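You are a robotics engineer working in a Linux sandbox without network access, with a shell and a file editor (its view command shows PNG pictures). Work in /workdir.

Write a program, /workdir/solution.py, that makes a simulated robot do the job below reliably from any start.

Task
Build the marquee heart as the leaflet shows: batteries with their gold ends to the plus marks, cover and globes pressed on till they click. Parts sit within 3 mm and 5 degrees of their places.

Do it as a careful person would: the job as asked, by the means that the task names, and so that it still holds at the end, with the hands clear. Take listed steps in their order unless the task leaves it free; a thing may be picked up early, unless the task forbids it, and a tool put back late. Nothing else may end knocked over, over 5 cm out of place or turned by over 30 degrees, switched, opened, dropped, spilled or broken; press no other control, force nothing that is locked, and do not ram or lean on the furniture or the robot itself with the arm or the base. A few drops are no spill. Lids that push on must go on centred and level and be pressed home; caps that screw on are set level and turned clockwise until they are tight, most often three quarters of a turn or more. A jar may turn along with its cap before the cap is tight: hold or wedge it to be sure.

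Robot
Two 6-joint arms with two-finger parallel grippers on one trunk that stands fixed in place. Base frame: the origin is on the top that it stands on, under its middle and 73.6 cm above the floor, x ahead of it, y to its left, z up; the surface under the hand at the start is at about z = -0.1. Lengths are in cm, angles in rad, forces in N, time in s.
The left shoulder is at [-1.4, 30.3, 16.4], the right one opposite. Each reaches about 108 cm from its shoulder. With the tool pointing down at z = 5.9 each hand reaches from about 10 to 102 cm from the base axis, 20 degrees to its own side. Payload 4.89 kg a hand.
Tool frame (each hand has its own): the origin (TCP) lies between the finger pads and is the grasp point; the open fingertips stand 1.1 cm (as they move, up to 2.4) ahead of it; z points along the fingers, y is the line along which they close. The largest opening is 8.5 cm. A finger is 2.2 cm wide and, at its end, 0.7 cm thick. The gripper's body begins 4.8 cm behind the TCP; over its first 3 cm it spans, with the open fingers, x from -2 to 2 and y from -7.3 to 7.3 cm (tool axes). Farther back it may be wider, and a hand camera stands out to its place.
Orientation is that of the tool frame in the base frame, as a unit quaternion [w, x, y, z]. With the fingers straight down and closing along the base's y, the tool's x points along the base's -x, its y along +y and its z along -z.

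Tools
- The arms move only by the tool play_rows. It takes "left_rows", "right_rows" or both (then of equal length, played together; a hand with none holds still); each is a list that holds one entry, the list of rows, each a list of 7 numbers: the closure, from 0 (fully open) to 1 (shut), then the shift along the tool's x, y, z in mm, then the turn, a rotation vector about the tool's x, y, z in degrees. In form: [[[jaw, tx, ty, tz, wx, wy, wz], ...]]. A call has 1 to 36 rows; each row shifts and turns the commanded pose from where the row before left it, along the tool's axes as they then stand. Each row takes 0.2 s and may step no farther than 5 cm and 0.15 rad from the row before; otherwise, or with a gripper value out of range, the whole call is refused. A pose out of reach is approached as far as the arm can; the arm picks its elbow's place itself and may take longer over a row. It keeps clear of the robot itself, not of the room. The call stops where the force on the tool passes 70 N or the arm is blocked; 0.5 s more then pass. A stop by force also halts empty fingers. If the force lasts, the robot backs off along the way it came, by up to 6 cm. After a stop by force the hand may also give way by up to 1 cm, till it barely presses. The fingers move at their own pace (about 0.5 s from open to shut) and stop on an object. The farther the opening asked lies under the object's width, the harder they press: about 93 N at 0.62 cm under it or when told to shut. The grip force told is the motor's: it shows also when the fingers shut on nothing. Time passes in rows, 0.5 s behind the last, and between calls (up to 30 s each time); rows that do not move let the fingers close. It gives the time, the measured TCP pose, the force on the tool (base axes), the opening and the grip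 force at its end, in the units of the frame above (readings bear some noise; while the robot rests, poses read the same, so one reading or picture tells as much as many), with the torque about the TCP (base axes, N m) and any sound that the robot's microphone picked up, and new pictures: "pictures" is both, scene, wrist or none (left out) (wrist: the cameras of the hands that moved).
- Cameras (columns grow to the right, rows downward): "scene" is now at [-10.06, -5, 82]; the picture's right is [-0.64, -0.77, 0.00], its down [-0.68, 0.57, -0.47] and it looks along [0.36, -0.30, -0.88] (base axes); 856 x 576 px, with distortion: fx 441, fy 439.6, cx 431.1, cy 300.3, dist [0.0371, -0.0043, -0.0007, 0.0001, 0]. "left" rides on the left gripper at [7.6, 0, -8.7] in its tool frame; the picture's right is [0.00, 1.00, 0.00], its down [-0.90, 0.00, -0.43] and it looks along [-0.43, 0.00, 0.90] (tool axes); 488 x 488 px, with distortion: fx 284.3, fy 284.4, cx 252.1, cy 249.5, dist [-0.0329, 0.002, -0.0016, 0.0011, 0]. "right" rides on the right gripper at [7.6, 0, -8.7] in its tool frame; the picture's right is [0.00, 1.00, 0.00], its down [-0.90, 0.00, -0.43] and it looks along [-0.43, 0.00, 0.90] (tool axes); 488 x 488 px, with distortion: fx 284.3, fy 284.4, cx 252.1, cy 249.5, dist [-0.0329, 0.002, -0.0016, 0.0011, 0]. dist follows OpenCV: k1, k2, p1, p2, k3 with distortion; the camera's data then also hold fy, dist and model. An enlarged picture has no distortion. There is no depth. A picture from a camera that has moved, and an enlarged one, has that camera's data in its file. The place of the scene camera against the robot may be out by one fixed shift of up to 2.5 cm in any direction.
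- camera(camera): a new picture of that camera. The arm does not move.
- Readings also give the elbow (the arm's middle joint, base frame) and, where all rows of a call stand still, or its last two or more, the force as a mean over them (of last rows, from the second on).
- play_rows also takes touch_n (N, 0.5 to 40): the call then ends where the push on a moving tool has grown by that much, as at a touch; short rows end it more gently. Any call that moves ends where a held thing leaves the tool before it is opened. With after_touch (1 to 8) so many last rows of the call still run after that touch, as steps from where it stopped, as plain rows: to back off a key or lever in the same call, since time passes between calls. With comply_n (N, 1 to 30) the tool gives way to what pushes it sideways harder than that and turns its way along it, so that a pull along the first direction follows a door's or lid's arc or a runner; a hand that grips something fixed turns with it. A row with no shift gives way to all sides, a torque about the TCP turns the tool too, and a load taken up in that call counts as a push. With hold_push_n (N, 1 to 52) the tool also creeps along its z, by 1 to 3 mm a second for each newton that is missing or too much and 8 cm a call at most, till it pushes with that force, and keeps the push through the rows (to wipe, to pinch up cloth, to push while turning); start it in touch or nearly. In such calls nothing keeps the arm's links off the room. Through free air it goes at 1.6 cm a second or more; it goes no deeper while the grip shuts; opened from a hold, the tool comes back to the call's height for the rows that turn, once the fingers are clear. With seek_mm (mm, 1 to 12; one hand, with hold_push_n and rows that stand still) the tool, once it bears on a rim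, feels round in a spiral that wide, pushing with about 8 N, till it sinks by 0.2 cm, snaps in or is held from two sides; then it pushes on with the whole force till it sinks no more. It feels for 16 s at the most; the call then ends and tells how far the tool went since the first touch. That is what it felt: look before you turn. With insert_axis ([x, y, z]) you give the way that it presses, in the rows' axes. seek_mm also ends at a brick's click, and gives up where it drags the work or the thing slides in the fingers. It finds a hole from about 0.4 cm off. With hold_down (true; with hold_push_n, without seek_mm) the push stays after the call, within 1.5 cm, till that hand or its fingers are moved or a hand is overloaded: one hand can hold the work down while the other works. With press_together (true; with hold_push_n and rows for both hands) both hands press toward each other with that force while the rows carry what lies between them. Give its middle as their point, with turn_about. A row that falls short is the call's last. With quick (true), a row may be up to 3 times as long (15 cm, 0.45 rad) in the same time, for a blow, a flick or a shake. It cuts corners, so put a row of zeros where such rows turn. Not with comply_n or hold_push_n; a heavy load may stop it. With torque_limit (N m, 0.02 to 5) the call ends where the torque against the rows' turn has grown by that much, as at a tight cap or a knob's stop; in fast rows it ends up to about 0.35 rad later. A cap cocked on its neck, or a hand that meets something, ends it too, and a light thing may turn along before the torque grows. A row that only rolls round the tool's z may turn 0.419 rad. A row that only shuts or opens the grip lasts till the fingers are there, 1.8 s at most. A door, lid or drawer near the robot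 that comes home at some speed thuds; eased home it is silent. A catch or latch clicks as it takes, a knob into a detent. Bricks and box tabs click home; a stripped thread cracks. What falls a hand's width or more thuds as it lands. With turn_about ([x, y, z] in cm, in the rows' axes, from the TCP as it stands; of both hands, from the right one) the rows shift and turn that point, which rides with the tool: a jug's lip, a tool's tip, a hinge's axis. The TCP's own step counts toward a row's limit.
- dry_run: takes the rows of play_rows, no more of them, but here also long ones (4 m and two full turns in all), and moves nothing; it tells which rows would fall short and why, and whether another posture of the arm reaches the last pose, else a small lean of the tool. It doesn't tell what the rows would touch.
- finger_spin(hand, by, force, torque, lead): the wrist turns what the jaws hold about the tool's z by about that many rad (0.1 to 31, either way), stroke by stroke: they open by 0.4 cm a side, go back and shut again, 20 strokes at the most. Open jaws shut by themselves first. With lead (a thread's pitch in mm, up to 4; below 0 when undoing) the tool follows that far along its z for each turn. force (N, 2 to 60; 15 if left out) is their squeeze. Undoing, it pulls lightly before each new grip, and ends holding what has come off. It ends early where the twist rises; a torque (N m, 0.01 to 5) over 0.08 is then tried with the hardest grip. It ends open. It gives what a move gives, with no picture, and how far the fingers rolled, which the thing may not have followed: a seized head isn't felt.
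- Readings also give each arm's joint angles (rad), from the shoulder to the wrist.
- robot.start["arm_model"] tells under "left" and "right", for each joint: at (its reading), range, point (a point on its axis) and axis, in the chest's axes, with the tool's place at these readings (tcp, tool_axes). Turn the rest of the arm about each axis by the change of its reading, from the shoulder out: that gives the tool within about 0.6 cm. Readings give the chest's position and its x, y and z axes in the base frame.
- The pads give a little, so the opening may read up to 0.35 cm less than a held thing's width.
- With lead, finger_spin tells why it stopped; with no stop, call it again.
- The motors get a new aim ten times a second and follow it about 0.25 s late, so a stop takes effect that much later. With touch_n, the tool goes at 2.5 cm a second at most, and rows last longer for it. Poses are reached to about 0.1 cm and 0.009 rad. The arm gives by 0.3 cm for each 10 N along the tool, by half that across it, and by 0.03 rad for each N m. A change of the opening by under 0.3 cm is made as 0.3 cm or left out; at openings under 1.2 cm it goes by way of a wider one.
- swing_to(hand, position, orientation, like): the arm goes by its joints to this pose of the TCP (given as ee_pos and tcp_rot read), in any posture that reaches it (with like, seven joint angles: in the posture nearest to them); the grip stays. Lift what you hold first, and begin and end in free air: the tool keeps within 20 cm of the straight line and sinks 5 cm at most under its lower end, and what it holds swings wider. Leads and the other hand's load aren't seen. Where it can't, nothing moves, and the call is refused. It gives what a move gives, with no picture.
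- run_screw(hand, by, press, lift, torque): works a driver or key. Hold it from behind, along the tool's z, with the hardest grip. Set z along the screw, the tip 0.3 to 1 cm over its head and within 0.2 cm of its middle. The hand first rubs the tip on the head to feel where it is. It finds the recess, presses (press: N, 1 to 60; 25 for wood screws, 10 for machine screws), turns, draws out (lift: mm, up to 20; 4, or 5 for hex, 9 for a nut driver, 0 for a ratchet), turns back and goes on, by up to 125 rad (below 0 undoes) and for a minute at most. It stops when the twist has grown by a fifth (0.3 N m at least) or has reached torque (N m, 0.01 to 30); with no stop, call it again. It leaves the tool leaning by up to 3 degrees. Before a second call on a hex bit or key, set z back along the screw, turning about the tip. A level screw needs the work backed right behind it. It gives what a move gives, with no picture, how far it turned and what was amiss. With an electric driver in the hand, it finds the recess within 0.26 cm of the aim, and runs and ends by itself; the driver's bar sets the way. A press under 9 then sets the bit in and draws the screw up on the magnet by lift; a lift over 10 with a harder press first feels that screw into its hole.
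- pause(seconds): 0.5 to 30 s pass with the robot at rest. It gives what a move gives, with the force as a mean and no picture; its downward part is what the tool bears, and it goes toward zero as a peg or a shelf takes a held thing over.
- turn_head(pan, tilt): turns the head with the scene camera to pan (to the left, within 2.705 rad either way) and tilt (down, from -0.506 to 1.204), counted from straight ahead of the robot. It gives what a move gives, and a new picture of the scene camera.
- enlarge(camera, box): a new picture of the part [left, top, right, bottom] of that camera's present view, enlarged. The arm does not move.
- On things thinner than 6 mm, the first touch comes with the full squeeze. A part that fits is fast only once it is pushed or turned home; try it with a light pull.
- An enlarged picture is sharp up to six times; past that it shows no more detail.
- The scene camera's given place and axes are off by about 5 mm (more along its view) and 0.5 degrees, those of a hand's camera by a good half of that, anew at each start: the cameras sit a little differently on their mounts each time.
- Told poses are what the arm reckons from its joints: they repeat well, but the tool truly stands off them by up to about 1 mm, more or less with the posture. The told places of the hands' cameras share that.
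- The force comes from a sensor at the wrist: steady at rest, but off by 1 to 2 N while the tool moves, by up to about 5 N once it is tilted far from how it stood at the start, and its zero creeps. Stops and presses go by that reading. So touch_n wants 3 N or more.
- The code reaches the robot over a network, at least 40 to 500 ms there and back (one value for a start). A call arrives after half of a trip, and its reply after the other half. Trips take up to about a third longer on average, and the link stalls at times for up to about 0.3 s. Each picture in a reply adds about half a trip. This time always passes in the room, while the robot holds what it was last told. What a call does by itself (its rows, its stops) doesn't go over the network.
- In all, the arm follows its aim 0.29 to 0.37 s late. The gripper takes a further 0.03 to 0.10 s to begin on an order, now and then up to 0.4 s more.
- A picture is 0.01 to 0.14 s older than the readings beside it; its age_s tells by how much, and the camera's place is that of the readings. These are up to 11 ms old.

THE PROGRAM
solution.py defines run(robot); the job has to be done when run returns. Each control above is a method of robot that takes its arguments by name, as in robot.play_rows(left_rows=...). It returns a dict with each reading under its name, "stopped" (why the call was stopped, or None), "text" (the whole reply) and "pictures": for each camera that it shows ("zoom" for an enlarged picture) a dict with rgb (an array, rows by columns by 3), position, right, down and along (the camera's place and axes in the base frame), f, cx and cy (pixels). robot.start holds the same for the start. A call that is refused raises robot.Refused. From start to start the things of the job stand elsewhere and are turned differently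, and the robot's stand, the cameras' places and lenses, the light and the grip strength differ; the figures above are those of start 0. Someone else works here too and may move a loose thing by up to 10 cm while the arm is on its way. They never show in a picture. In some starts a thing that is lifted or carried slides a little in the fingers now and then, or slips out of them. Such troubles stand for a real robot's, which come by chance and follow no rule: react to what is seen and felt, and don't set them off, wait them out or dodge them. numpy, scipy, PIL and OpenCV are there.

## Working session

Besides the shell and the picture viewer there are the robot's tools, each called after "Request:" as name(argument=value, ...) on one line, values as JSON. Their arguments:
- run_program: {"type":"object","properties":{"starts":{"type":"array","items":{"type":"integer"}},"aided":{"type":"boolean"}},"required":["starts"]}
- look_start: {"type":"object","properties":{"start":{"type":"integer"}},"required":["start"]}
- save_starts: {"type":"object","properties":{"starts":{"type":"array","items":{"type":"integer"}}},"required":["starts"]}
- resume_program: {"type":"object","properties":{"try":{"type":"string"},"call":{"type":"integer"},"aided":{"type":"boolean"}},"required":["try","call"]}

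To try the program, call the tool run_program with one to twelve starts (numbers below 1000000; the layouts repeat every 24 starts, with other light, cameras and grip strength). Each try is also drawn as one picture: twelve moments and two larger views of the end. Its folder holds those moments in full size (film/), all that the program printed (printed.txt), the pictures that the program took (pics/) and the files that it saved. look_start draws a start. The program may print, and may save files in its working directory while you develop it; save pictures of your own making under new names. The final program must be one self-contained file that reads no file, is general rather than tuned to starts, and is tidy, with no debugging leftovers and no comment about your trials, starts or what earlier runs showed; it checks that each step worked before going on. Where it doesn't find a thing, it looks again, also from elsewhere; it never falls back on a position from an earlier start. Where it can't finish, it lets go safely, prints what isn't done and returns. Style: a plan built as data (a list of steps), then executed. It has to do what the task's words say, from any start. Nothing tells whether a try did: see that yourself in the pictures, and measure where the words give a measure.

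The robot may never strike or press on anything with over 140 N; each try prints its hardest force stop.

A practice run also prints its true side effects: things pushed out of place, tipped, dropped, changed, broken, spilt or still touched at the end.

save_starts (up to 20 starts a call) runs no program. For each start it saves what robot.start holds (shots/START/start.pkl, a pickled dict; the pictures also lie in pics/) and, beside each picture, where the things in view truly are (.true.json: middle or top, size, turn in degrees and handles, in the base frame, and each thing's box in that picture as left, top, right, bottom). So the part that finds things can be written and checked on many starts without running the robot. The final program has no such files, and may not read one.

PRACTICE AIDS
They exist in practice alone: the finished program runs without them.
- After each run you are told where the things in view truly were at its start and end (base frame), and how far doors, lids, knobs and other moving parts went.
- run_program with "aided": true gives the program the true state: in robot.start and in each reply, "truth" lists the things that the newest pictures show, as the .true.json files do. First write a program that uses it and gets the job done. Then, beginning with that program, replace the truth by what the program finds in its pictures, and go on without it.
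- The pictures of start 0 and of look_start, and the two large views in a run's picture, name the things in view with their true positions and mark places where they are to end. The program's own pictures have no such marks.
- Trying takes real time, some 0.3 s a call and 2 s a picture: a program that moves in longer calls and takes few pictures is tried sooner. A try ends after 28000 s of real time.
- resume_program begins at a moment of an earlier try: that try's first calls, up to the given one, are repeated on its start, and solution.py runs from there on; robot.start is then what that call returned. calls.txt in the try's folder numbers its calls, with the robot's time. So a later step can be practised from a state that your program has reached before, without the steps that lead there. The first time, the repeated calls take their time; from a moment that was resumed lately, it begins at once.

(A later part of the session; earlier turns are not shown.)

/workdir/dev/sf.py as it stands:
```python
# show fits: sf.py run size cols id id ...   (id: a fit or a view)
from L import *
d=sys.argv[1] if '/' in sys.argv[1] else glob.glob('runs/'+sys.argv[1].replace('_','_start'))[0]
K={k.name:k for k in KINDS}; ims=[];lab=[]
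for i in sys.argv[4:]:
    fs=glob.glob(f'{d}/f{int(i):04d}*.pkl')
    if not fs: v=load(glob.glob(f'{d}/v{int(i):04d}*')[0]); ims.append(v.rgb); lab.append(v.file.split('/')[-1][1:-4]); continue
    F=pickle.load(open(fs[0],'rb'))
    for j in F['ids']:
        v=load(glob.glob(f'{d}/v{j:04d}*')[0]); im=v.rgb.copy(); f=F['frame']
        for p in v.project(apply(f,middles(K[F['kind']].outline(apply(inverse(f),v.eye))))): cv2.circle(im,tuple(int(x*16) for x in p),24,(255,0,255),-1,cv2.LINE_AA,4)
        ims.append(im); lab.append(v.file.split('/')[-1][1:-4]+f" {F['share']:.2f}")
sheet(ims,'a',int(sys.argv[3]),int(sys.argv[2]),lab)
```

```bash
cd /workdir && grep -v dry_run runs/030_start70/log.txt | awk 'NR>=95 && NR<=175' | cut -c1-330; ls runs/030_start70 | head -20
```

```text
  355 check_grip white globe 0.94 at [-0.54  0.03  1.76] moved [-0.01  0.01 -0.01] 1.0deg tilt 1
  356 insert yaw 71 lean -40 roll 0 gap 2.05
    touch True [0.   0.   0.18]
   [call 362 play_rows] ['heard: snap']
    press 0.18 0.16/7N(0,2) 0.14/15N(1,3) 0.12/21N(2,2) 0.03/25N(5,2) 0.04/4N(4,3)
  368 inspect white globe 0.91 at [4.83 0.02 5.47] moved [-0.02  0.02  0.04] 0.1deg tilt 0
== white globe 4 call 373 t 527 cpu 30
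  377 study white globe 0.99 at [ -1.23 -36.52   0.96] moved [ 0.   -0.    0.01] 9.0deg tilt 90
  383 grip right yaw 127 lean 35 roll 0 w 2.10 open 3.30 cost 1.96
  384 pick white globe 1.00 at [ -1.25 -36.54   0.96] moved [-0.01 -0.02  0.  ] 1.4deg tilt 89
  390 check_grip white globe 1.00 at [-0.36  0.03  1.88] moved [0.04 0.03 0.03] 0.9deg tilt 88
  390 SET DOWN
  401 study white globe 1.00 at [ -3.74 -34.1    0.97] moved [-0.    0.    0.01] 9.2deg tilt 90
  405 grip right yaw -56 lean 50 roll 0 w 2.10 open 3.30 cost 0.69
  406 pick white globe 1.00 at [ -3.75 -34.1    0.97] moved [-0.01  0.    0.  ] 0.4deg tilt 89
  412 check_grip white globe 0.97 at [-0.48  0.02  1.81] moved [-0.01  0.02 -0.01] 1.0deg tilt 89
  414 check_grip white globe 0.94 at [-0.49  0.03  1.81] moved [-0.01  0.01 -0.  ] 0.5deg tilt 1
  415 insert yaw -86 lean -39 roll -1 gap 2.05
    touch True [0.   0.   0.16]
   [call 422 play_rows] ['heard: snap']
    press 0.16 0.14/5N(1,0) 0.13/11N(3,2) 0.12/16N(6,1) 0.11/22N(5,2) -0.00/23N(4,1) 0.03/3N(7,3)
  428 inspect white globe 0.96 at [ 5.18 -9.35  5.44] moved [-0.01 -0.    0.01] 0.1deg tilt 0
== white globe 5 call 432 t 620 cpu 34
  435 study white globe 0.99 at [  9.08 -43.56   0.09] moved [ 0.   -0.    0.02] 15.9deg tilt 90
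  440 grip right yaw 104 lean 45 roll 0 w 3.18 open 4.38 cost 3.38
  441 pick white globe 1.00 at [  9.03 -43.55   0.09] moved [-0.05  0.01 -0.  ] 0.4deg tilt 90
  447 check_grip white globe 0.42 at [-0.05  0.1   2.15] moved [0.42 0.1  0.41] 131.3deg tilt 133
  447 check_grip white globe 0.52 at [-0.24  0.04  1.61] moved [-0.19 -0.06 -0.54] 158.7deg tilt 53
  449 check_grip white globe 0.76 at [-0.11  0.04  2.3 ] moved [ 0.13 -0.    0.69] 23.9deg tilt 24
  450 insert yaw 74 lean 16 roll -8 gap 2.0
    touch True [0.   0.   0.34]
    press 0.34 0.34/6N(1,2) 0.34/12N(1,3) 0.33/18N(3,3) 0.33/25N(3,2) 0.34/1N(1,1)
  463 follow_shell shell 0.99 [ 34.04 -41.44   0.79] moved [-0.02  0.04  0.  ] [ 0.    0.   -0.05]
  462 inspect white globe 0.22 at [5.2  9.3  5.52] moved [ 0.01 -0.05  0.09] 7.4deg tilt 7
  466 PRESS HOME
    press -1.00 -0.96/-0N(2,0)
  475 inspect white globe 0.21 at [5.31 9.28 5.4 ] moved [ 0.12 -0.07 -0.03] 5.3deg tilt 5
  480 PRESS HOME
    press -1.00 -0.97/0N(1,0)
  489 inspect white globe 0.17 at [5.14 9.43 5.83] moved [-0.05  0.08  0.4 ] 6.8deg tilt 7
white globe 5: the white globe has not taken its seat
  504 study white globe 0.24 at [5.23 9.17 5.74] moved [0.05 0.03 0.15] 6.2deg tilt 128
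  504 study white globe 0.23 at [ 4.69 10.09  4.96] moved [-0.54  0.92 -0.78] 64.6deg tilt 108
white globe 5: no white globe lies where one was seen
white globe 5: the right hand cannot look at the white globe
  518 follow_shell shell 1.00 [ 33.97 -41.47   0.82] moved [-0.04 -0.01  0.  ] [ 0.    0.   -0.03]
  523 study white globe 0.97 at [6.19 3.06 4.97] moved [0.   0.01 0.02] 1.4deg tilt 74
  528 grip right yaw 106 lean 55 roll 0 w 3.14 open 4.34 cost 3.17
  529 pick white globe 0.94 at [6.19 3.06 4.98] moved [0. 0. 0.] 0.6deg tilt 75
  535 check_grip white globe 0.62 at [-0.42  0.02  1.78] moved [0.04 0.02 0.03] 2.6deg tilt 77
  535 SET DOWN
  546 study white globe 1.00 at [-8.12 31.78  0.98] moved [-0.   -0.01  0.02] 10.1deg tilt 73
  552 grip right yaw 82 lean 50 roll 0 w 2.10 open 3.30 cost 0.40
  553 pick white globe 1.00 at [-8.14 31.78  0.99] moved [-0.02 -0.01  0.01] 1.9deg tilt 75
  559 check_grip white globe 0.97 at [-0.48  0.03  1.81] moved [-0.01  0.03 -0.02] 1.9deg tilt 77
  562 check_grip white globe 0.91 at [-0.49  0.03  1.81] moved [-0.01  0.01 -0.  ] 0.4deg tilt 1
  563 insert yaw 70 lean -27 roll 1 gap 2.05
    touch True [0.   0.   0.16]
    press 0.16 0.14/6N(2,0) 0.13/12N(2,0) 0.11/18N(3,1) 0.07/24N(3,4) 0.11/5N(1,0)
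  576 follow_shell shell 0.99 [ 34.02 -41.45   0.82] moved [ 0.05  0.01 -0.  ] [0.   0.   0.04]
  575 inspect white globe 0.99 at [5.13 9.34 5.54] moved [-0.06 -0.01  0.11] 0.2deg tilt 0
  579 PRESS HOME
   [call 591 play_rows] ['heard: snap']
    press 0.09 0.07/5N(2,1) 0.06/10N(1,1) 0.05/16N(4,3) 0.04/20N(2,1) 0.05/26N(2,3) 0.00/30N(3,1) -0.02/38N(4,3) -0.10/41N(6,1) -0.05/4N(6,1)
  596 inspect white globe 0.96 at [5.15 9.36 5.41] moved [-0.04  0.01 -0.02] 0.1deg tilt 0
== yellow globe 1 call 601 t 834 cpu 58
  604 study yellow globe 0.98 at [ -2.63 -16.36   1.03] moved [ 0.   -0.    0.02] 11.5deg tilt 90
  609 grip right yaw 56 lean 45 roll 0 w 2.15 open 3.35 cost 1.96
  610 pick yellow globe 0.98 at [ -2.6  -16.36   1.02] moved [ 0.03 -0.   -0.01] 0.5deg tilt 89
  616 check_grip yellow globe 0.89 at [-0.47  0.02  1.84] moved [0.   0.02 0.02] 0.9deg tilt 89
  616 SET DOWN
  627 study yellow globe 1.00 at [ 7.89 17.06  0.98] moved [-0.    0.    0.02] 14.0deg tilt 90
  632 grip right yaw 70 lean 50 roll 0 w 2.10 open 3.30 cost 0.70
  633 pick yellow globe 1.00 at [ 7.88 17.05  0.99] moved [-0.01 -0.01  0.  ] 1.0deg tilt 89
  639 check_grip yellow globe 0.91 at [-0.46  0.02  1.84] moved [0.01 0.02 0.02] 0.6deg tilt 89
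  643 check_grip yellow globe 0.83 at [-0.44  0.03  1.85] moved [0.01 0.02 0.01] 2.3deg tilt 2
  644 insert yaw 174 lean -41 roll 0 gap 2.05
    touch True [0.   0.   0.16]
    press 0.16 0.14/8N(2,1) 0.12/15N(3,0) 0.11/23N(5,1) 0.10/26N(4,1) 0.14/6N(4,1)
  658 inspect yellow globe 0.99 at [-7.95  0.02  5.58] moved [0.05 0.02 0.15] 0.2deg tilt 0
  662 PRESS HOME
calls.txt
f0041_study.pkl
f0046_pick.pkl
f0052_check_grip.pkl
f0055_check_grip.pkl
f0067_inspect.pkl
f0075_study.pkl
f0082_pick.pkl
f0088_check_grip.pkl
f0092_check_grip.pkl
f0107_inspect.pkl
f0114_study.pkl
f0119_pick.pkl
f0125_check_grip.pkl
f0128_check_grip.pkl
f0141_inspect.pkl
f0148_study.pkl
f0155_pick.pkl
f0161_check_grip.pkl
f0164_check_grip.pkl
```

```bash
cd /workdir && wc -l src/*.py && cat src/60_plan.py src/50_building.py
```

```text
  133 src/10_geometry.py
  196 src/15_view.py
   37 src/17_chart.py
  374 src/20_arm.py
  294 src/25_kit.py
  174 src/30_bench.py
  215 src/40_looking.py
  470 src/50_building.py
   38 src/60_plan.py
 1931 total
# ---------------------------------------------------------------- the plan

@dataclass(eq=False)
class Step:
    """One part to fit, and its seat in the kit's frame."""
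    name: str
    kind: Kind
    seat: np.ndarray


def make_plan(plus_marks):
    """The leaflet's steps, in its order."""
    plan = []
    for n, (x, y, _) in enumerate(plus_marks, 1):
        to_plus = np.sign(y) * EY
        plan.append(Step(f'battery {n}', BATTERY, pose((x, 0, BATTERY_AXIS) - 0.05 * to_plus, swing(EX, to_plus))))
    plan += [Step('the cover', COVER, pose(COVER_TOP * EZ)), Step('the face', FACE, pose(FACE_TOP * EZ))]
    for kind, posts in ((WHITE_GLOBE, WHITE_POSTS), (YELLOW_GLOBE, YELLOW_POSTS)):
        plan += [Step(f'{kind.name} {n}', kind, pose((x, y, GLOBE_MIDDLE))) for n, (x, y) in enumerate(posts, 1)]
    return plan


def execute(builder, plan):
    """Takes the steps in their order, and again those that a last look finds undone. Returns what is left."""
    for _ in range(3):
        if all(step in builder.bench.done for step in plan) or not all(builder.do(step) for step in plan):
            break
        builder.persist('the last look', builder.review)
    return [step.name for step in plan if step not in builder.bench.done]


def run(robot):
    builder = Builder(robot)
    left = ['batteries', 'cover', 'face', 'globes']
    if builder.persist('looking round', builder.prepare):
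        left = execute(builder, make_plan(builder.bench.plus_marks))
    builder.persist('withdrawing', builder.withdraw)
    print('Not done: ' + ', '.join(left) if left else 'The marquee heart is built.')
# ---------------------------------------------------------------- handling parts

HOVER, POISE, SAFE_HEIGHT, DRAG = 4.5, 1.5, 11.0, 1.2
ATTEMPTS = 20
LIGHT_PUSH, FULL_PUSH = 24.0, 55.0    # a held part would slide in the fingers under more than a light push
FEELING_ROUND = ((0, 0), (0.12, 0), (-0.12, 0), (0, 0.12), (0, -0.12), (0.25, 0), (-0.25, 0),
                 (0.15, 0.15), (-0.15, -0.15), (0.15, -0.15), (-0.15, 0.15))


@dataclass
class Grip:
    """The fingers come down to the pose entry and shut at the pose tool; settling is how the part moves by that."""
    entry: np.ndarray
    tool: np.ndarray
    settling: np.ndarray
    width: float
    opening: float
    cost: float
    weighed: bool = False

    def stages(self):
        """The tool poses and openings that it needs room for."""
        first = [] if self.entry is self.tool else [(self.entry, self.opening)]
        return first + [(self.tool, self.opening), (self.tool, self.width)]


def likeness(a, b):
    """From 1, where the fingers stand just the same at two tool poses, to 0."""
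    return np.exp(-(length(a[:3, 3] - b[:3, 3]) / 1.5) ** 2 - (length(a[:3, 2] - b[:3, 2]) / 0.5) ** 2
                  - (length(np.cross(a[:3, 1], b[:3, 1])) / 0.4) ** 2)


def all_grips(part):
    """Every way to grip a part, whatever stands round it. The fingertips may first roll it aside."""
    kind = part.kind
    for pinch, skew in product(kind.pinches(part.frame), DEG * np.array(kind.skews)):
        settling = pinned(turn(skew * pinch.approach), pinch.middle, pinch.middle)
        axes = settling[:3, :3] @ np.c_[np.cross(pinch.across, pinch.approach), pinch.across, pinch.approach]
        span = pinch.width / np.cos(skew) + 2.4 * PAD_HALF_WIDTH * abs(np.tan(skew))
        for lean in {pinch.lean, 1.12 * pinch.lean, *(DEG * np.array([-35, -18, 0, 18, 35, 45, 55]))}:
            deepest = kind.corner_depth if abs(lean) > 15 * DEG else kind.grip_depth
            sine, cosine = abs(np.sin(lean)), np.cos(lean)
            offset = (PAD_HALF_WIDTH - 0.03 - deepest / (sine + cosine)) * np.clip(lean / (40 * DEG), -1, 1)
            depth = (deepest - (PAD_HALF_WIDTH - abs(offset)) * sine) / cosine
            for rise, play in product((0, 0.3), (0.6, 0.25)):
                tool = pinned(axes @ turn(lean * EY), (-offset, 0, fingertip(pinch.width) - depth),
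                              pinch.middle + rise * kind.grip_depth * EZ)
                cost = pinch.cost + 5 * abs(skew) + abs(lean - pinch.lean) + 3 * rise + 0.3 * (0.6 - play)
                if span + 2 * play <= FULL_GAP:
                    yield Grip(tool, tool, settling, pinch.width, span + 2 * play, cost)
                if kind.rolls and not (skew or rise) and pinch.width < 2.2:
                    for drag in (DRAG * pinch.across, -DRAG * pinch.across):
                        yield Grip(shifted(tool, (deepest + 0.32) * EZ), shifted(tool, drag), pose(drag),
                                   pinch.width, span + 2 * play, cost + 2)


class Tried:
    """What has been tried for one step, so that the next try differs."""

    def __init__(self):
        self.grips = []
        self.spots, self.hands = [], []     # where, and by which hand, the part was laid down again
        self.dead_ends = []                 # how the fingers had to point when no way to the seat was found


class Builder(Lookout):
    """Carries out the steps of the plan."""

    def __init__(self, robot):
        super().__init__(robot)
        self.held, self.tried = None, Tried()
        self.placed = {}                    # steps whose part lies in its seat unchecked, with the clicks heard before
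        self.shaken = False                 # whether a setback may have moved the shell

    # ---- choosing

    def seatings(self, step, held, width):
        """The tool poses that put a part, held so, in the seat of a step; the roomiest come first."""
        hand, obstacles, options = self.hand, self.bench.obstacles(self.hand), []
        for seat in step.kind.seatings(self.bench.kit @ step.seat, held):
            tool = seat @ inverse(held)
            lean, roll = between(tool[:3, 2], -EZ), abs(between(tool[:3, 1], EZ) - np.pi / 2)
            dead_ends = sum(between(tool[:3, 2], other) < 9 * DEG for other in self.tried.dead_ends)
            if lean < 50 * DEG and roll < 9 * DEG and dead_ends < 2:
                around, under, arm = hand.clearance(tool, obstacles, width + 0.2)
                if min(around, under) > 0 and arm > 0.5 and hand.elbowroom(shifted(tool, 6 * EZ)) > -0.5:
                    way = np.abs(hand.linkage.joints(tool) - hand.q).max()
                    options.append((0.08 * way + 3 * lean - min(around, 1.2) - 0.1 * min(arm, 6), tool))
        return [tool for _, tool in sorted(options, key=lambda option: option[0])]

    def grips(self, part, step):
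        """The grips that there is room for, the best first; then those so tight that only a try by touch can tell."""
        bench, hand = self.bench, self.hand
        fast, clutter = np.vstack([bench.furniture(), bench.other(hand).outline()]), bench.clutter(but=part)
        waiting = list(all_grips(part))
        while waiting:
            grip = waiting.pop(int(np.argmin([grip.cost for grip in waiting])))
            if grip.weighed:
                yield grip
                continue
            around, under, arm = np.min([hand.clearance(tool, fast, gap) for tool, gap in grip.stages()], 0)
            room = min(around, under, 0.3 * arm, 0.3 * hand.elbowroom(shifted(grip.tool, HOVER * EZ)))
            crowd = min(gripper_gap(tool, gap, clutter) for tool, gap in grip.stages())
            if room > -0.15 and crowd > -0.5:
                seats = self.seatings(step, inverse(grip.tool) @ part.frame, grip.width)
                grip.cost += max(0.3 - around, 0) if room > 0.02 else 4 - 10 * room
                grip.cost += 2.5 * max(0.4 - crowd, 0) + (0 if seats else 1)
                grip.cost += 1.5 * sum(likeness(grip.tool, other) for other in self.tried.grips)
                grip.weighed = True
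                waiting.append(grip)

    # ---- picking up

    def approach(self, part, step):
        """Brings the open fingers over the part. Returns the grip."""
        hand, failed = self.hand, []
        for grip in self.grips(part, step):
            over = shifted(grip.entry, HOVER * EZ)
            if len(failed) < 10 and not any(np.allclose(over[:3, :3], other) for other in failed):
                path = hand.route(over)
                if path is not None and hand.allowed([*path, grip.entry, grip.tool]):
                    hand.opening = grip.opening
                    hand.travel(path)
                    return grip
                failed.append(over[:3, :3])
        raise Setback(f'the {hand.name} hand has no room to grip the {part.kind.name}')

    def pick(self, part, step):
        hand, kind = self.hand, part.kind
        grip = self.approach(part, step)
        view = hand.picture(part.position, kind.span)
        frame, share = refit_part(kind, [view], part.frame)
        sight = unit(frame[:3, 3] - view.eye)
        shift = np.cross(sight, np.cross(frame[:3, 3] - part.position, sight))
        frame = pose(part.position + shift, frame[:3, :3])
        if share < 0.4 or length(shift) > 0.4:
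            raise Setback(f'the {kind.name} is no longer where it was measured')
        entry, tool = (shifted(at, shift * (1, 1, 0)) for at in (grip.entry, grip.tool))
        self.tried.grips.append(grip.tool)
        hand.slide(shifted(entry, 3 * EZ))
        aside = shifted(tool, (entry[2, 3] - tool[2, 3]) * EZ)
        if hand.slide(entry, aside, tool, touch_n=7) and length(hand.aim[:3, 3] - tool[:3, 3]) > 0.25:
            raise Setback(f'the fingers met something beside the {kind.name}')
        hand.jaws(grip.width)
        hand.jaws(0)
        if not 0.5 * grip.width < hand.gap < grip.width + 0.35:
            raise Setback(f'the fingers did not close on the {kind.name}')
        self.bench.loose.remove(part)
        self.hold(Part(kind, inverse(hand.aim) @ grip.settling @ frame, measured=True))
        hand.slide(shifted(hand.aim, HOVER * EZ), step=1.5)
        self.check_grip()

    def poise(self, part, yaws):
        """Brings the tips of the shut fingers just over the top of a part. Returns whether there was a way."""
        hand, obstacles = self.hand, np.vstack([self.bench.furniture(), self.bench.clutter(but=part)])
        top = np.append(part.position[:2], (part.body[:, 2] + part.body[:, 3]).max())
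        hand.jaws(0)
        for lean in DEG * np.array([0, 20, -20, 38, -38, 48]):
            tip = (-0.9 * PAD_HALF_WIDTH * np.sign(lean), 0, fingertip(0))
            tools = [pinned(attitude(yaw, lean), tip, top) for yaw in yaws]
            tools = [tool for tool in tools if gripper_gap(tool, 0, obstacles) > -0.1
                     and hand.elbowroom(shifted(tool, -1.5 * EZ)) > -0.2]
            tools.sort(key=lambda tool: between(tool[:3, 0], hand.aim[:3, 0]))
            if hand.travel_to_any((shifted(tool, (POISE + 2) * EZ) for tool in tools), 0.3, 0.0):
                return not hand.slide(shifted(hand.aim, -2 * EZ), touch_n=6)
        return False

    def nudge(self, part):
        """Rolls or drags a part toward more room, with the fingertips on its top."""
        bench, hand = self.bench, self.hand
        obstacles = np.vstack([bench.furniture(), bench.clutter(but=part)])

        def room(way):
            gaps = [ball_gap(carried(pose(share * way), part.body), obstacles) for share in (0.2, 0.5, 1)]
            from_base = length((part.position + way - hand.linkage.shoulder)[:2])
            return np.minimum(gaps, 2).sum() + 0.7 * min(from_base, 22)

        if self.poise(part, np.arange(12) * 30 * DEG):
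            if hand.slide(shifted(hand.aim, -(POISE + 0.6) * EZ), step=0.1, touch_n=3.5):
                hand.slide(shifted(hand.aim, max(ring(3, 0, 16), key=room)), step=0.3, touch_n=12)
        raise Setback(f'the {part.kind.name} needed more room')

    def hold(self, part):
        """Notes what the fingers hold; its frame is in the tool's axes."""
        self.held, self.hand.load = part, part.body if part else NO_BALLS

    def still_holds(self):
        self.hand.jaws(self.hand.opening)
        return self.held is not None and self.hand.gap > 0.6

    def check_grip(self):
        """Measures how the held part sits between the fingers."""
        hand, kind = self.hand, self.held.kind
        view = hand.picture(apply(hand.aim, self.held.position), kind.span)
        expected = view.tool @ self.held.frame

        def strayed(frame):
            return length(frame[:3, 3] - expected[:3, 3]) - kind.span / 6

        frame, share = refit_part(kind, [view], expected)
        if share < 0.5:
            frame, share = fit_part(kind, [view], [frame, *kind.guesses([view], expected)], strayed, [(frame, share)])
        if share < 0.35 or strayed(frame) > 0:
            raise Setback(f'the {kind.name} does not sit well in the fingers')
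        self.hold(Part(kind, inverse(view.tool) @ frame, measured=True))

    # ---- putting down

    def release(self, play):
        """Opens the fingers by a little and lifts them clear."""
        hand = self.hand
        self.hold(None)
        hand.jaws(hand.gap + play)
        hand.slide(shifted(hand.aim, 6 * EZ), step=1.5)
        hand.jaws(FULL_GAP)

    def free_spots(self):
        """Spots on the board with room for the held part, the handiest first."""
        bench, hand = self.bench, self.hand
        obstacles = bench.obstacles(hand)

        def cost(spot):
            room = min(ball_gap(balls(spot, 0), obstacles), self.held.kind.span / 2 + 2)
            stretch = max(abs(length((spot - hand.linkage.shoulder)[:2]) - 48) - 8, 0)
            used = sum(length(spot - other) < 5 for other in self.tried.spots)
            return 0.2 * stretch + 0.02 * length(spot - hand.aim[:3, 3]) + used - room

        hearts = [bench.kit[:3, 3]] + [part.position for part in bench.loose if part.kind is FACE]
        spots = apply(bench.board, grid(np.arange(-12, 9, 4), np.arange(-37, 38, 3), [0]))
        return sorted((spot for spot in spots if length(hearts - spot).min() > 15), key=cost)[:10]

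    def rests(self, lean):
        """Tool poses that lay the held part on a free spot, those first that suit a new grip."""
        hand, kind = self.hand, self.held.kind
        obstacles, others = self.bench.obstacles(hand), []
        for spot, yaw in product(self.free_spots(), sorted(np.arange(-6, 6) * 30 * DEG, key=abs)):
            rotation = attitude(heading(spot - hand.linkage.shoulder) + yaw, lean)
            frame = pose(spot, rotation @ self.held.frame[:3, :3])
            frame = shifted(frame, (spot[2] - apply(frame, kind.foot)[:, 2].min()) * EZ)
            tool = frame @ inverse(self.held.frame)
            around, under, arm = hand.clearance(tool, obstacles, hand.gap + 1)
            if around > 0.5 and under > -0.3 and arm > 1:
                again = sorted(all_grips(Part(kind, frame)), key=lambda grip: grip.cost)[:6]
                rooms = np.array([hand.clearance(grip.tool, obstacles, grip.opening) for grip in again])
                if (rooms > (0.5, -0.1, 0.3)).all(1).sum() >= 4:
                    yield tool
                else:
                    others.append(tool)
        yield from others

    def set_down(self):
        """Lays the held part on the board, leaning the hand so that it comes to lie well."""
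        hand, kind = self.hand, self.held.kind

        def cost(lean):
            tool = pose(rotation=attitude(0, lean))
            frame = tool @ self.held.frame
            drop = apply(frame, kind.foot)[:, 2].min() - gripper_corners(tool, hand.gap)[:, 2].min()
            return kind.unrest(frame[:3, :3]) + 0.05 * abs(lean) + 10 * max(drop - 0.1, 0)

        best = min(np.arange(-38, 57, 2) * DEG, key=cost)
        if not any(hand.travel_to_any((shifted(tool, 3.5 * EZ) for tool in self.rests(lean)), 0.5)
                   for lean in (best, best / 2, 0)):
            raise Setback(f'there is no free spot for the {kind.name}')
        hand.slide(shifted(hand.aim, -2 * EZ), touch_n=6)
        hand.slide(shifted(hand.aim, -1.8 * EZ), step=0.15, touch_n=4)
        self.bench.loose.append(Part(kind, hand.aim @ self.held.frame))
        self.tried.spots.append(self.bench.loose[-1].position)
        self.tried.hands.append(hand)
        self.release(1.0)

    # ---- fitting

    def carry(self, step):
        """Brings the held part over its seat. Returns the tool pose that seats it, or None if this grip can't."""
        hand, kind = self.hand, step.kind
        options = self.seatings(step, self.held.frame, hand.gap + 0.2)
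        if not hand.travel_to_any((shifted(tool, kind.entry * EZ) for tool in options), 0.0, -0.5):
            self.tried.dead_ends += [tool[:3, 2] for tool in options[:1]]
            return None
        self.check_grip()
        held = self.held.frame
        options = [seat @ inverse(held) for seat in kind.seatings(self.bench.kit @ step.seat, held)]
        tool = min(options, key=lambda tool: length(turn_vector(tool[:3, :3].T @ hand.aim[:3, :3])))
        hand.slide(shifted(tool, kind.entry * EZ))
        return tool

    def press(self, kind, home, rest_force, limit, clicks):
        """Pushes down, ever harder, till the part has clicked and the tool bears firmly at the height of home.

        Under load the arm gives way sideways, which would cock the part, so the aim is set against that.
        Under the full push the part is rocked a little.
        """
        hand, rocking = self.hand, list(ring(0.25, 0, 6)) if limit == FULL_PUSH else []
        aim, start = hand.aim, hand.measured()[:3, 3]
        for _ in range(24):
            force, place = hand.read('force') - rest_force, hand.measured()[:3, 3]
            clicked = hand.clicks > clicks or not kind.clicks
            if place[2] < home - 0.35 or (clicked and force[2] > (7 if place[2] < home + 0.15 else LIGHT_PUSH)):
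                break
            move = (start - place + force / STIFFNESS) * (1, 1, 0)
            if force[2] < limit:
                move[2] = -min(0.22, (limit + 2 - force[2]) / STIFFNESS)
            elif rocking:
                move += rocking.pop()
            else:
                break
            hand.slide(shifted(hand.aim, np.clip(move, -0.5, 0.5)))
        place = hand.measured()[:3, 3]
        hand.slide(shifted(aim, (*(place - start)[:2], place[2] - aim[2, 3] - 0.03)))

    def insert(self, step, tool):
        """Lowers the held part into its seat; where it lands on an edge, tries again a little aside."""
        hand, kind, clicks = self.hand, step.kind, self.hand.clicks
        rest_force = hand.read('force')
        across = unit(tool[:3, 1] * (1, 1, 0))
        for ahead, aside in FEELING_ROUND:
            target = shifted(tool, ahead * np.cross(across, EZ) + aside * across)
            hand.slide(shifted(target, (hand.aim[2, 3] - tool[2, 3]) * EZ))
            touched = hand.slide(shifted(target, -0.6 * EZ), step=0.2, touch_n=6)
            if not touched and hand.clicks == clicks:
                raise Setback(f'the {kind.name} met nothing at its seat')
            if hand.clicks > clicks or hand.aim[2, 3] < tool[2, 3] + kind.caught:
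                self.press(kind, tool[2, 3], rest_force, LIGHT_PUSH, clicks)
                return
            hand.slide(shifted(hand.aim, 0.6 * EZ))
        raise Setback(f'the {kind.name} does not go into its seat')

    def press_home(self, step, position):
        """Presses on a part that lies in its seat."""
        hand, kind, seat = self.hand, step.kind, self.bench.kit @ step.seat
        clicks = hand.clicks
        if self.poise(Part(kind, pose(position), measured=True), heading(seat[:3, 0]) + np.arange(4) * np.pi / 2):
            home, rest_force = hand.aim[2, 3] - POISE - (position[2] - seat[2, 3]), hand.read('force')
            hand.slide(shifted(hand.aim, -(POISE + 1) * EZ), step=0.2, touch_n=6)
            self.press(kind, home, rest_force, FULL_PUSH if kind.clicks else LIGHT_PUSH, clicks)
            hand.slide(shifted(hand.aim, 6 * EZ))
        hand.jaws(FULL_GAP)

    def secure(self, step):
        """Checks that the part has clicked into its seat, and presses it home if it has not."""
        bench, kind = self.bench, step.kind
        for presses_left in (2, 1, 0):
            frame = self.inspect(step)
            seat = bench.kit @ step.seat
            position = (seat if frame is None else frame)[:3, 3]
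            sits, clicked = self.sits(step, frame), kind.clicks and self.hand.clicks > self.placed[step]
            down = sits and position[2] < seat[2, 3] + 0.08
            if (sits and (clicked or not kind.clicks)) or (not presses_left and (clicked or down)):
                bench.done.append(step)
                break
            if not clicked and presses_left and length((position - seat[:3, 3])[:2]) < 0.4:
                self.press_home(step, position)
        del self.placed[step]
        if step not in bench.done:
            bench.loose.append(Part(kind, seat if frame is None else frame, doubt=-1))
            raise Setback(f'the {kind.name} has not taken its seat')

    # ---- the steps

    def hand_for(self, part):
        def cost(hand):
            reach = max(length((place - hand.linkage.shoulder)[:2]) for place in (part.position, self.bench.kit[:3, 3]))
            failures = sum(mishap.hand is hand and not mishap.not_there for mishap in self.bench.mishaps_with(part))
            failures += 0.5 * max(self.tried.hands.count(hand) - 1, 0)
            return (max(reach - 61, 0) / 10) ** 2 + failures + 1.2 * (hand is not self.hand)

        return min(self.bench.hands, key=cost)

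    def fetch(self, step):
        part = self.find(step.kind)
        hand = self.hand_for(part)
        try:
            self.take_over(hand)
            self.study(part)
            if len(self.bench.mishaps_with(part)) % 4 == 3:
                self.nudge(part)
            self.pick(part, step)
        except Setback as trouble:
            self.bench.mishaps.append(Mishap(hand, part.kind, part.position, isinstance(trouble, NotThere)))
            raise

    def place(self, step):
        """Puts the held part into its seat, or lays it down for a better grip. Returns whether it is in."""
        tool, clicks = self.carry(step), self.hand.clicks
        if tool is None:
            self.set_down()
            return False
        try:
            self.insert(step, tool)
        except Setback:
            if self.hand.clicks == clicks and self.still_holds():
                raise
        self.placed[step] = clicks
        self.release(0.5)
        return True

    def attempt(self, step):
        """Takes a step on from where it stands. Returns whether it is done."""
        if self.shaken and self.held is None:
            self.shaken = False
            self.check_shell()
        if step not in self.placed:
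            if self.held is None:
                self.fetch(step)
            if not self.place(step):
                return False
        self.secure(step)
        return True

    def free_hand(self):
        """After a setback: lays down what is still held, and leaves the hand open and clear."""
        hand = self.hand
        below = np.append(hand.aim[:2, 3], self.bench.floor(hand.aim[:3, 3]))
        if self.still_holds():
            hand.rise(below[2] + SAFE_HEIGHT)
            self.set_down()
            return
        if self.held:
            self.bench.loose.append(Part(self.held.kind, pose(below + self.held.kind.rest * EZ), doubt=-1))
            self.hold(None)
        elif hand.read('gripper_force') > 3:
            hand.jaws(hand.gap + 0.6)
        hand.rise(below[2] + SAFE_HEIGHT)
        hand.jaws(FULL_GAP)

    def recover(self, trouble):
        self.shaken = not isinstance(trouble, NotThere)
        for _ in range(3):
            try:
                return self.free_hand()
            except TROUBLES as further:
                print(f'freeing the hand: {further}')

    def persist(self, name, action, *arguments):
        """Repeats an action till it reports success. Returns whether it did."""
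        for _ in range(ATTEMPTS):
            try:
                if action(*arguments):
                    return True
            except TROUBLES as trouble:
                print(f'{name}: {trouble}')
                self.recover(trouble)
        return False

    def do(self, step):
        self.tried = Tried()
        return step in self.bench.done or self.persist(step.name, self.attempt, step)

    def prepare(self):
        """Finds the shell, the leaflet's stand, the plus marks and the loose parts."""
        for hand in self.bench.hands:
            hand.rise(PARKING_HEIGHT)
        self.bench.kit = None
        self.find_shell()
        self.find_leaflet()
        self.park(self.bench.other(self.hand), self.bench.kit[1, 3])
        self.find_plus_marks(self.calibrate())
        self.survey(SURVEY)
        return True

    def withdraw(self):
        """Takes the working hand away, empty. What found no free spot is lowered where it is."""
        bench, hand = self.bench, self.hand
        if self.held:
            hand.slide(shifted(hand.aim, (bench.floor(hand.aim[:3, 3]) - hand.aim[2, 3]) * EZ), touch_n=5)
            self.release(1.0)
        if bench.kit is not None:
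            self.park(hand, bench.kit[1, 3])
        return True
```

```bash
cd /workdir && python3 dev/sf.py 030_70 400 4 441 447 449 462 475 504 523 535 2>&1 | tail -5; ls runs/030_start70 | grep -v pkl
```

```text
calls.txt
film
film.png
log.txt
pics
printed.txt
solution.py
```

```bash
cd /workdir && cat src/25_kit.py
```

```text
# ---------------------------------------------------------------- the kit

def mirrored(*points):
    return np.array(sorted({(x, side * y) for x, y in points for side in (1, -1)}), float)


def at_height(points, z):
    return np.c_[np.asarray(points, float)[:, :2], np.full(len(points), z)]


def rectangle(x, y, z=0.0):
    return at_height([(x, -y), (x, y), (-x, y), (-x, -y)], z)


def heart(radius, z):
    """The heart whose lobes have this radius; all such hearts run parallel."""
    lobe, flank = np.array([3.49, 5.392]), 134.25 * DEG
    angles = np.linspace(-np.arcsin(lobe[1] / radius), flank, 40)
    arc = lobe + radius * np.c_[np.cos(angles), np.sin(angles)]
    tip = (arc[-1] @ level(flank)[:2] / np.cos(flank), 0)
    return at_height(np.vstack([arc, tip, (arc * (1, -1))[:0:-1]]), z)


def depth_in(polygon, points):
    """How far inside the polygon each of the flat points lies."""
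    polygon = np.ascontiguousarray(polygon[:, :2], np.float32)
    return np.array([cv2.pointPolygonTest(polygon, (float(p[0]), float(p[1])), True) for p in points])


SHELL_FLOOR, SHELL_RIM, BOX_TOP, BOARD_THICKNESS = 0.42, 4.39, 2.33, 0.9
RIM_OUTSIDE, RIM_INSIDE = heart(6.613, SHELL_RIM), heart(6.272, SHELL_RIM)
RIM_LINES = np.vstack([strokes(RIM_OUTSIDE, 0, 0.6), strokes(RIM_INSIDE, -1, 0.6)])
RIM_LINES[:len(RIM_LINES) // 2, 6] = 1
BATTERY_AXIS, COVER_TOP, FACE_TOP, GLOBE_MIDDLE = 1.46, 2.65, 3.86, 5.43
SLOTS, PLUS_ASIDE = (-1.15, 1.15), 4.095
WHITE_POSTS = mirrored((4.85, 0), (5.19, 9.35), (-3.97, 4.01))
YELLOW_POSTS = mirrored((7.75, 4.74), (0.05, 8.04), (-8.0, 0))
POSTS = np.vstack([WHITE_POSTS, YELLOW_POSTS])

# Colours as the least and the most of each tone, counted from the shell's white.
WHITE = np.array([(-0.8, -0.09, -0.08), (0.9, 0.05, 0.07)])
YELLOW = np.array([(-1.4, 0.02, 0.37), (0.6, 0.24, 1.3)])
GOLD = np.array([(-1.4, 0.03, 0.15), (0.6, 0.4, 1.3)])
BLACK = np.array([(-2.5, -0.17, -0.17), (-0.4, 0.05, 0.07)])
GREY = np.array([(-1.0, -0.14, -0.15), (0.4, 0.02, 0.0)])
RED = np.array([(-1.8, 0.35, -0.5), (0.3, 1.5, 0.3)])


def is_coloured(view, points, colour):
    tone = view.tone(points) - view.white
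    return bool(((tone > colour[0]) & (tone < colour[1])).all())


def open_shell_outline(eye):
    """The rim, and the outer edges of the battery box's end walls."""
    lines = [RIM_LINES]
    for side in (1, -1):
        z = BOX_TOP if side * eye[1] < 2.968 else SHELL_FLOOR
        lines.append(strokes(at_height(side * np.array([(2, 2.968), (-2, 2.968)]), z), -1, 0.5, closed=False))
    return np.vstack(lines)


@dataclass
class Pinch:
    """A way to take a part between the fingers, with the lean that suits it best."""
    middle: np.ndarray
    across: np.ndarray
    width: float
    approach: np.ndarray
    cost: float = 0.0
    lean: float = 0.0


class Kind:
    """What is known of one kind of part.

    plan, yaws, cell and patches tell how it looks from above, and rest how high its frame lies
    then. span is the width of a close picture of it, and steady how little it moves if nothing
    happens to it. body covers it with balls, and foot holds the points that it can rest on.
    The fingertips go down to grip_depth under the middle of a pinch (leaning, to corner_depth), and
    may stand askew to it by one of skews (degrees). It is lowered into its seat from entry cm above,
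    and has found the way in once it is less than caught cm above.
    """
    cell, clicks, rolls, symmetry, skews = 0.15, True, False, 1, (0,)
    steady = np.repeat([0.025, 0.008], 3)

    def seated_outline(self, eye):
        return self.outline(eye)

    def guesses(self, views, frame):
        """Poses to start a fit from, given a frame found from above."""
        return [shifted(frame, z * EZ) for z in (0, 0.7, -0.7)]

    def seatings(self, seat, held=None):
        """The poses, all alike, in which it can take its seat when it is held so."""
        return [seat @ pose(rotation=turn(k * 2 * np.pi / self.symmetry * EZ)) for k in range(self.symmetry)]

    def skew(self, frame, seat):
        return min(length(turn_vector(frame[:3, :3].T @ alike[:3, :3])) for alike in self.seatings(seat))

    def unrest(self, rotation):
        """How far it is from a stable and handy way of lying."""
        return between(rotation[:, 2], EZ)


class Globe(Kind):
    """A ball with a neck. Its frame lies in the ball's middle; the neck points along -z."""
    radius, neck_radius, neck_end, hole_radius = 1.05, 0.7, 1.55, 0.375
    rest, span, grip_depth, corner_depth, entry, caught = 1.05, 6.0, 0.85, 0.85, 2.0, 0.5
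    rolls, symmetry = True, 24
    plan, yaws = strokes(ring(1.08, 0, 40)), (0.0,)
    steady = np.repeat([0.04, 0.1], 3)
    body = np.array([(0, 0, 0, 1.05), (0, 0, -1.0, 0.8)])
    foot = np.vstack([radius * all_round(200), ring(neck_radius, -neck_end)])

    def __init__(self, name, colour):
        self.name = name
        self.patches = [(ring(0.55, 0, 12), colour)]

    def limb(self, eye):
        near = self.radius ** 2 / length(eye)
        return ring(np.sqrt(self.radius ** 2 - near ** 2), near, 36) @ swing(EZ, unit(eye)).T

    def outline(self, eye):
        limb = self.limb(eye)
        neck = silhouette(np.vstack([ring(self.neck_radius, z) for z in (-0.75, -self.neck_end)]), eye)
        lines = []
        for own, other in ((limb, neck), (neck, limb)):
            cut = strokes(own, step=0.15)
            lines.append(cut[depth_in(flattened(other, eye), flattened(middles(cut), eye)) < -0.05])
        if unit(eye + self.neck_end * EZ)[2] < -0.35:
            lines.append(strokes(ring(self.hole_radius, -self.neck_end, 16)[::-1], -1))
        return np.vstack(lines)

    def guesses(self, views, frame):
        if len(views) > 1:
            frame, _ = fit_outline(views, lambda eye: strokes(self.limb(eye)), frame, (0.5, 0.3, 0.15))
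        frames = sorted((pose(frame[:3, 3], swing(EZ, axis)) for axis in all_round(120)),
                        key=lambda frame: -contrast(self, views, frame))
        return frames[:3] + [frame for frame in frames[3:] if frame[2, 2] < 0.3][:2]

    def pinches(self, frame):
        """The fingers lean along the neck, so that it can be turned to point down."""
        axis = frame[:3, 2]
        for k in range(24):
            across = level(heading(axis) + k * 15 * DEG)
            neck = abs(across @ axis) * self.neck_end + length(np.cross(across, axis)) * self.neck_radius
            lean = np.arctan2(axis @ np.cross(across, EZ), axis[2]) % (2 * np.pi)
            lean = min(lean, 50 * DEG) if lean < 200 * DEG else 0.0
            left = between(-axis, turn(lean * across) @ -EZ)
            half = max(self.radius, neck)
            yield Pinch(frame[:3, 3], across, 2 * half, -EZ, left + 2 * (half - self.radius), lean)

    def skew(self, frame, seat):
        """On its post it can only lean about the mouth of its neck, and that shifts the ball."""
        return max(length((frame - seat)[:2, 3]) - 0.05, 0) / self.neck_end

    def unrest(self, rotation):
        tilt = between(rotation[:, 2], EZ)
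        return min(2 * tilt, abs(tilt - np.pi / 2) + 4 * DEG)


class Battery(Kind):
    """Its frame lies in its middle, with x toward the gold end."""
    name = 'battery'
    radius, half, band = 0.715, 2.405, 0.79
    rest, span, grip_depth, corner_depth, entry, caught = 0.72, 9.0, 0.46, 0.57, 2.5, 0.85
    rolls, skews = True, (0, 22, -22, 42, -42)
    plan, yaws = strokes(rectangle(2.42, 0.74), step=0.15), np.arange(24) * 7.5 * DEG
    patches = [(grid((1.2, 1.6, 2), (-0.4, 0, 0.4), [0]), GOLD), (grid((0, -1, -2), (-0.4, 0, 0.4), [0]), BLACK)]
    body = balls(np.linspace(-1.85 * EX, 1.85 * EX, 9), radius)
    girth = np.roll(ring(radius, 0, 32), 1, axis=1)
    foot = np.vstack([girth - half * EX, girth + half * EX])

    def outline(self, eye):
        band = strokes(self.girth + self.band * EX)
        return np.vstack([strokes(silhouette(self.foot, eye), step=0.2),
                          band[unit(middles(band)[:, 1:]) @ unit(eye)[1:] > 0.4]])

    def guesses(self, views, frame):
        return [nudged(frame, (0, 0, 0, 0, tilt * DEG, 0)) for tilt in (0, 18, -18)]

    def pinches(self, frame):
        axis = frame[:3, 0]
        across = unit(np.cross(EZ, axis))
        for side in (1, -1):
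            for along in (0, 1.2, -1.2):
                yield Pinch(frame[:3, 3] + along * axis, side * across, 2 * self.radius,
                            np.cross(across, axis), 0.4 * abs(along))
            yield Pinch(frame[:3, 3], side * unit(axis * (1, 1, 0)), 2 * self.half + 0.2, -EZ, 1.2)

    def seatings(self, seat, held):
        upright = np.arctan2(-held[2, 1], -held[2, 2])
        return [nudged(seat, (0, 0, 0, upright + roll * DEG, 0, 0)) for roll in (0, 3.5, -3.5, 7, -7)]

    def skew(self, frame, seat):
        return between(frame[:3, 0], seat[:3, 0])

    def unrest(self, rotation):
        return abs(between(rotation[:, 0], EZ) - np.pi / 2)


class Cover(Kind):
    """Its frame lies in the middle of its top, with y along its length."""
    name = 'cover'
    half = np.array([2.59, 3.25])
    rest, span, grip_depth, corner_depth, entry, caught = 0.95, 11.0, 0.3, 0.38, 1.8, 0.38
    symmetry, skews = 2, (0, 20, -20)
    plan, yaws = strokes(rectangle(*half), step=0.15), np.arange(36) * 5 * DEG
    patches = [(grid((-1.8, 0, 1.8), [y], [0]), GREY) for y in (-2.4, 2.4)]
    body = balls(grid(np.linspace(-2.15, 2.15, 6), np.linspace(-2.8, 2.8, 7), [-0.5]), 0.5)
    foot = np.vstack([rectangle(*half), rectangle(*half, -0.94)])

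    def outline(self, eye):
        hull, top = silhouette(self.foot, eye), strokes(rectangle(*self.half))
        return np.vstack([strokes(hull), top[depth_in(flattened(hull, eye), flattened(middles(top), eye)) > 0.25]])

    def pinches(self, frame):
        for side, k, along in product((1, -1), (1, 0), (0, 1.3, -1.3)):
            middle = apply(frame, -0.38 * EZ) + along * frame[:3, 1 - k]
            yield Pinch(middle, side * frame[:3, k], 2 * self.half[k], -frame[:3, 2], 0.3 * (1 - k + abs(along)))


class Face(Kind):
    """Its frame lies on its top, under the rose by which it is gripped."""
    name = 'face'
    rose_width = 3.0
    rest, span, grip_depth, corner_depth, entry, caught = 1.0, 29.0, 1.0, 1.0, 2.2, 0.2
    cell, clicks = 0.45, False
    foot = heart(6.175, 0)
    plan, yaws = strokes(foot, step=0.5), np.arange(90) * 4 * DEG
    patches = [(ring(2, 0, 12) + (x, y, 0), RED) for x, y in ((-5, 0), (3, 6), (3, -6))]
    holes = np.vstack([strokes(ring(0.41, 0, 10) + (x, y, 0)) for x, y in POSTS])
    body = np.vstack([balls(middles(strokes(heart(5.9, -0.2), step=0.4))[::4], 0.3),
                      balls(ring(0.8, 1.2, 8), 1.1)])

    def outline(self, eye):
        return np.vstack([self.plan, self.holes])

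    def seated_outline(self, eye):
        edge = middles(self.plan)
        at_rim = edge + (eye - edge) * (SHELL_RIM - FACE_TOP) / eye[2]
        return np.vstack([self.plan[depth_in(RIM_INSIDE, at_rim) > 0.05], self.holes])

    def pinches(self, frame):
        for k in range(12):
            yield Pinch(apply(frame, 1.3 * EZ), frame[:3, :3] @ level(k * 30 * DEG), self.rose_width, -frame[:3, 2])


WHITE_GLOBE, YELLOW_GLOBE = Globe('white globe', WHITE), Globe('yellow globe', YELLOW)
BATTERY, COVER, FACE = Battery(), Cover(), Face()
KINDS = (FACE, COVER, BATTERY, WHITE_GLOBE, YELLOW_GLOBE)


def contrast(kind, views, frame):
    return np.mean([edge_score(view, frame, kind.outline(apply(inverse(frame), view.eye))) for view in views])


def fit_part(kind, views, guesses, misplaced, rivals=()):
    """The pose in which a part fits the views best, and the share of its outline that was found.

    misplaced(frame) tells by how much a pose is impossible. rivals are earlier fits.
    """
    def merit(fit):
        return fit[1] + contrast(kind, views, fit[0]) - 2 * max(misplaced(fit[0]), 0)

    reaches = kind.span * np.array([0.06, 0.04, 0.02, 0.012, 0.012])
    return max([*rivals, *(fit_outline(views, kind.outline, guess, reaches) for guess in guesses)], key=merit)


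def seek_part(kind, views, sighted, floor):
    """The pose of a part that was only sighted, or None. After a poor fit it starts again from all round."""
    def sunk(frame):
        return min(floor - 0.2 - apply(frame, kind.foot)[:, 2].min(), 0.2)

    frame, share = fit_part(kind, views, kind.guesses(views, sighted), sunk)
    if share < 0.85:
        others = [guess for by in ring(0.7, 0, 6) for guess in kind.guesses(views, shifted(sighted, by))[:2]]
        frame, share = fit_part(kind, views, [frame, *others], sunk, [(frame, share)])
    there = share + contrast(kind, views, frame) > 1.05 and any(has_its_colours(kind, view, frame) for view in views)
    return frame if there else None


def refit_part(kind, views, expected, outline=None):
    """As fit_part, for a part whose pose is known. In a single view it moves no more than it has to."""
    least = np.repeat([0.5 if len(views) > 1 else 0.0, 0.0], 3)
    fits = [fit_outline(views, outline or kind.outline, expected, reaches, np.maximum(freedom * kind.steady, least))
            for freedom, reaches in ((1, (0.15, 0.15)), (4, (0.3, 0.15, 0.15)), (14, (0.6, 0.4, 0.2, 0.15)))]
    return next(fit for fit in fits if fit[1] > max(share for _, share in fits) - 0.12)


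def has_its_colours(kind, view, frame):
    return all(is_coloured(view, apply(frame, points), colour) for points, colour in kind.patches)
```

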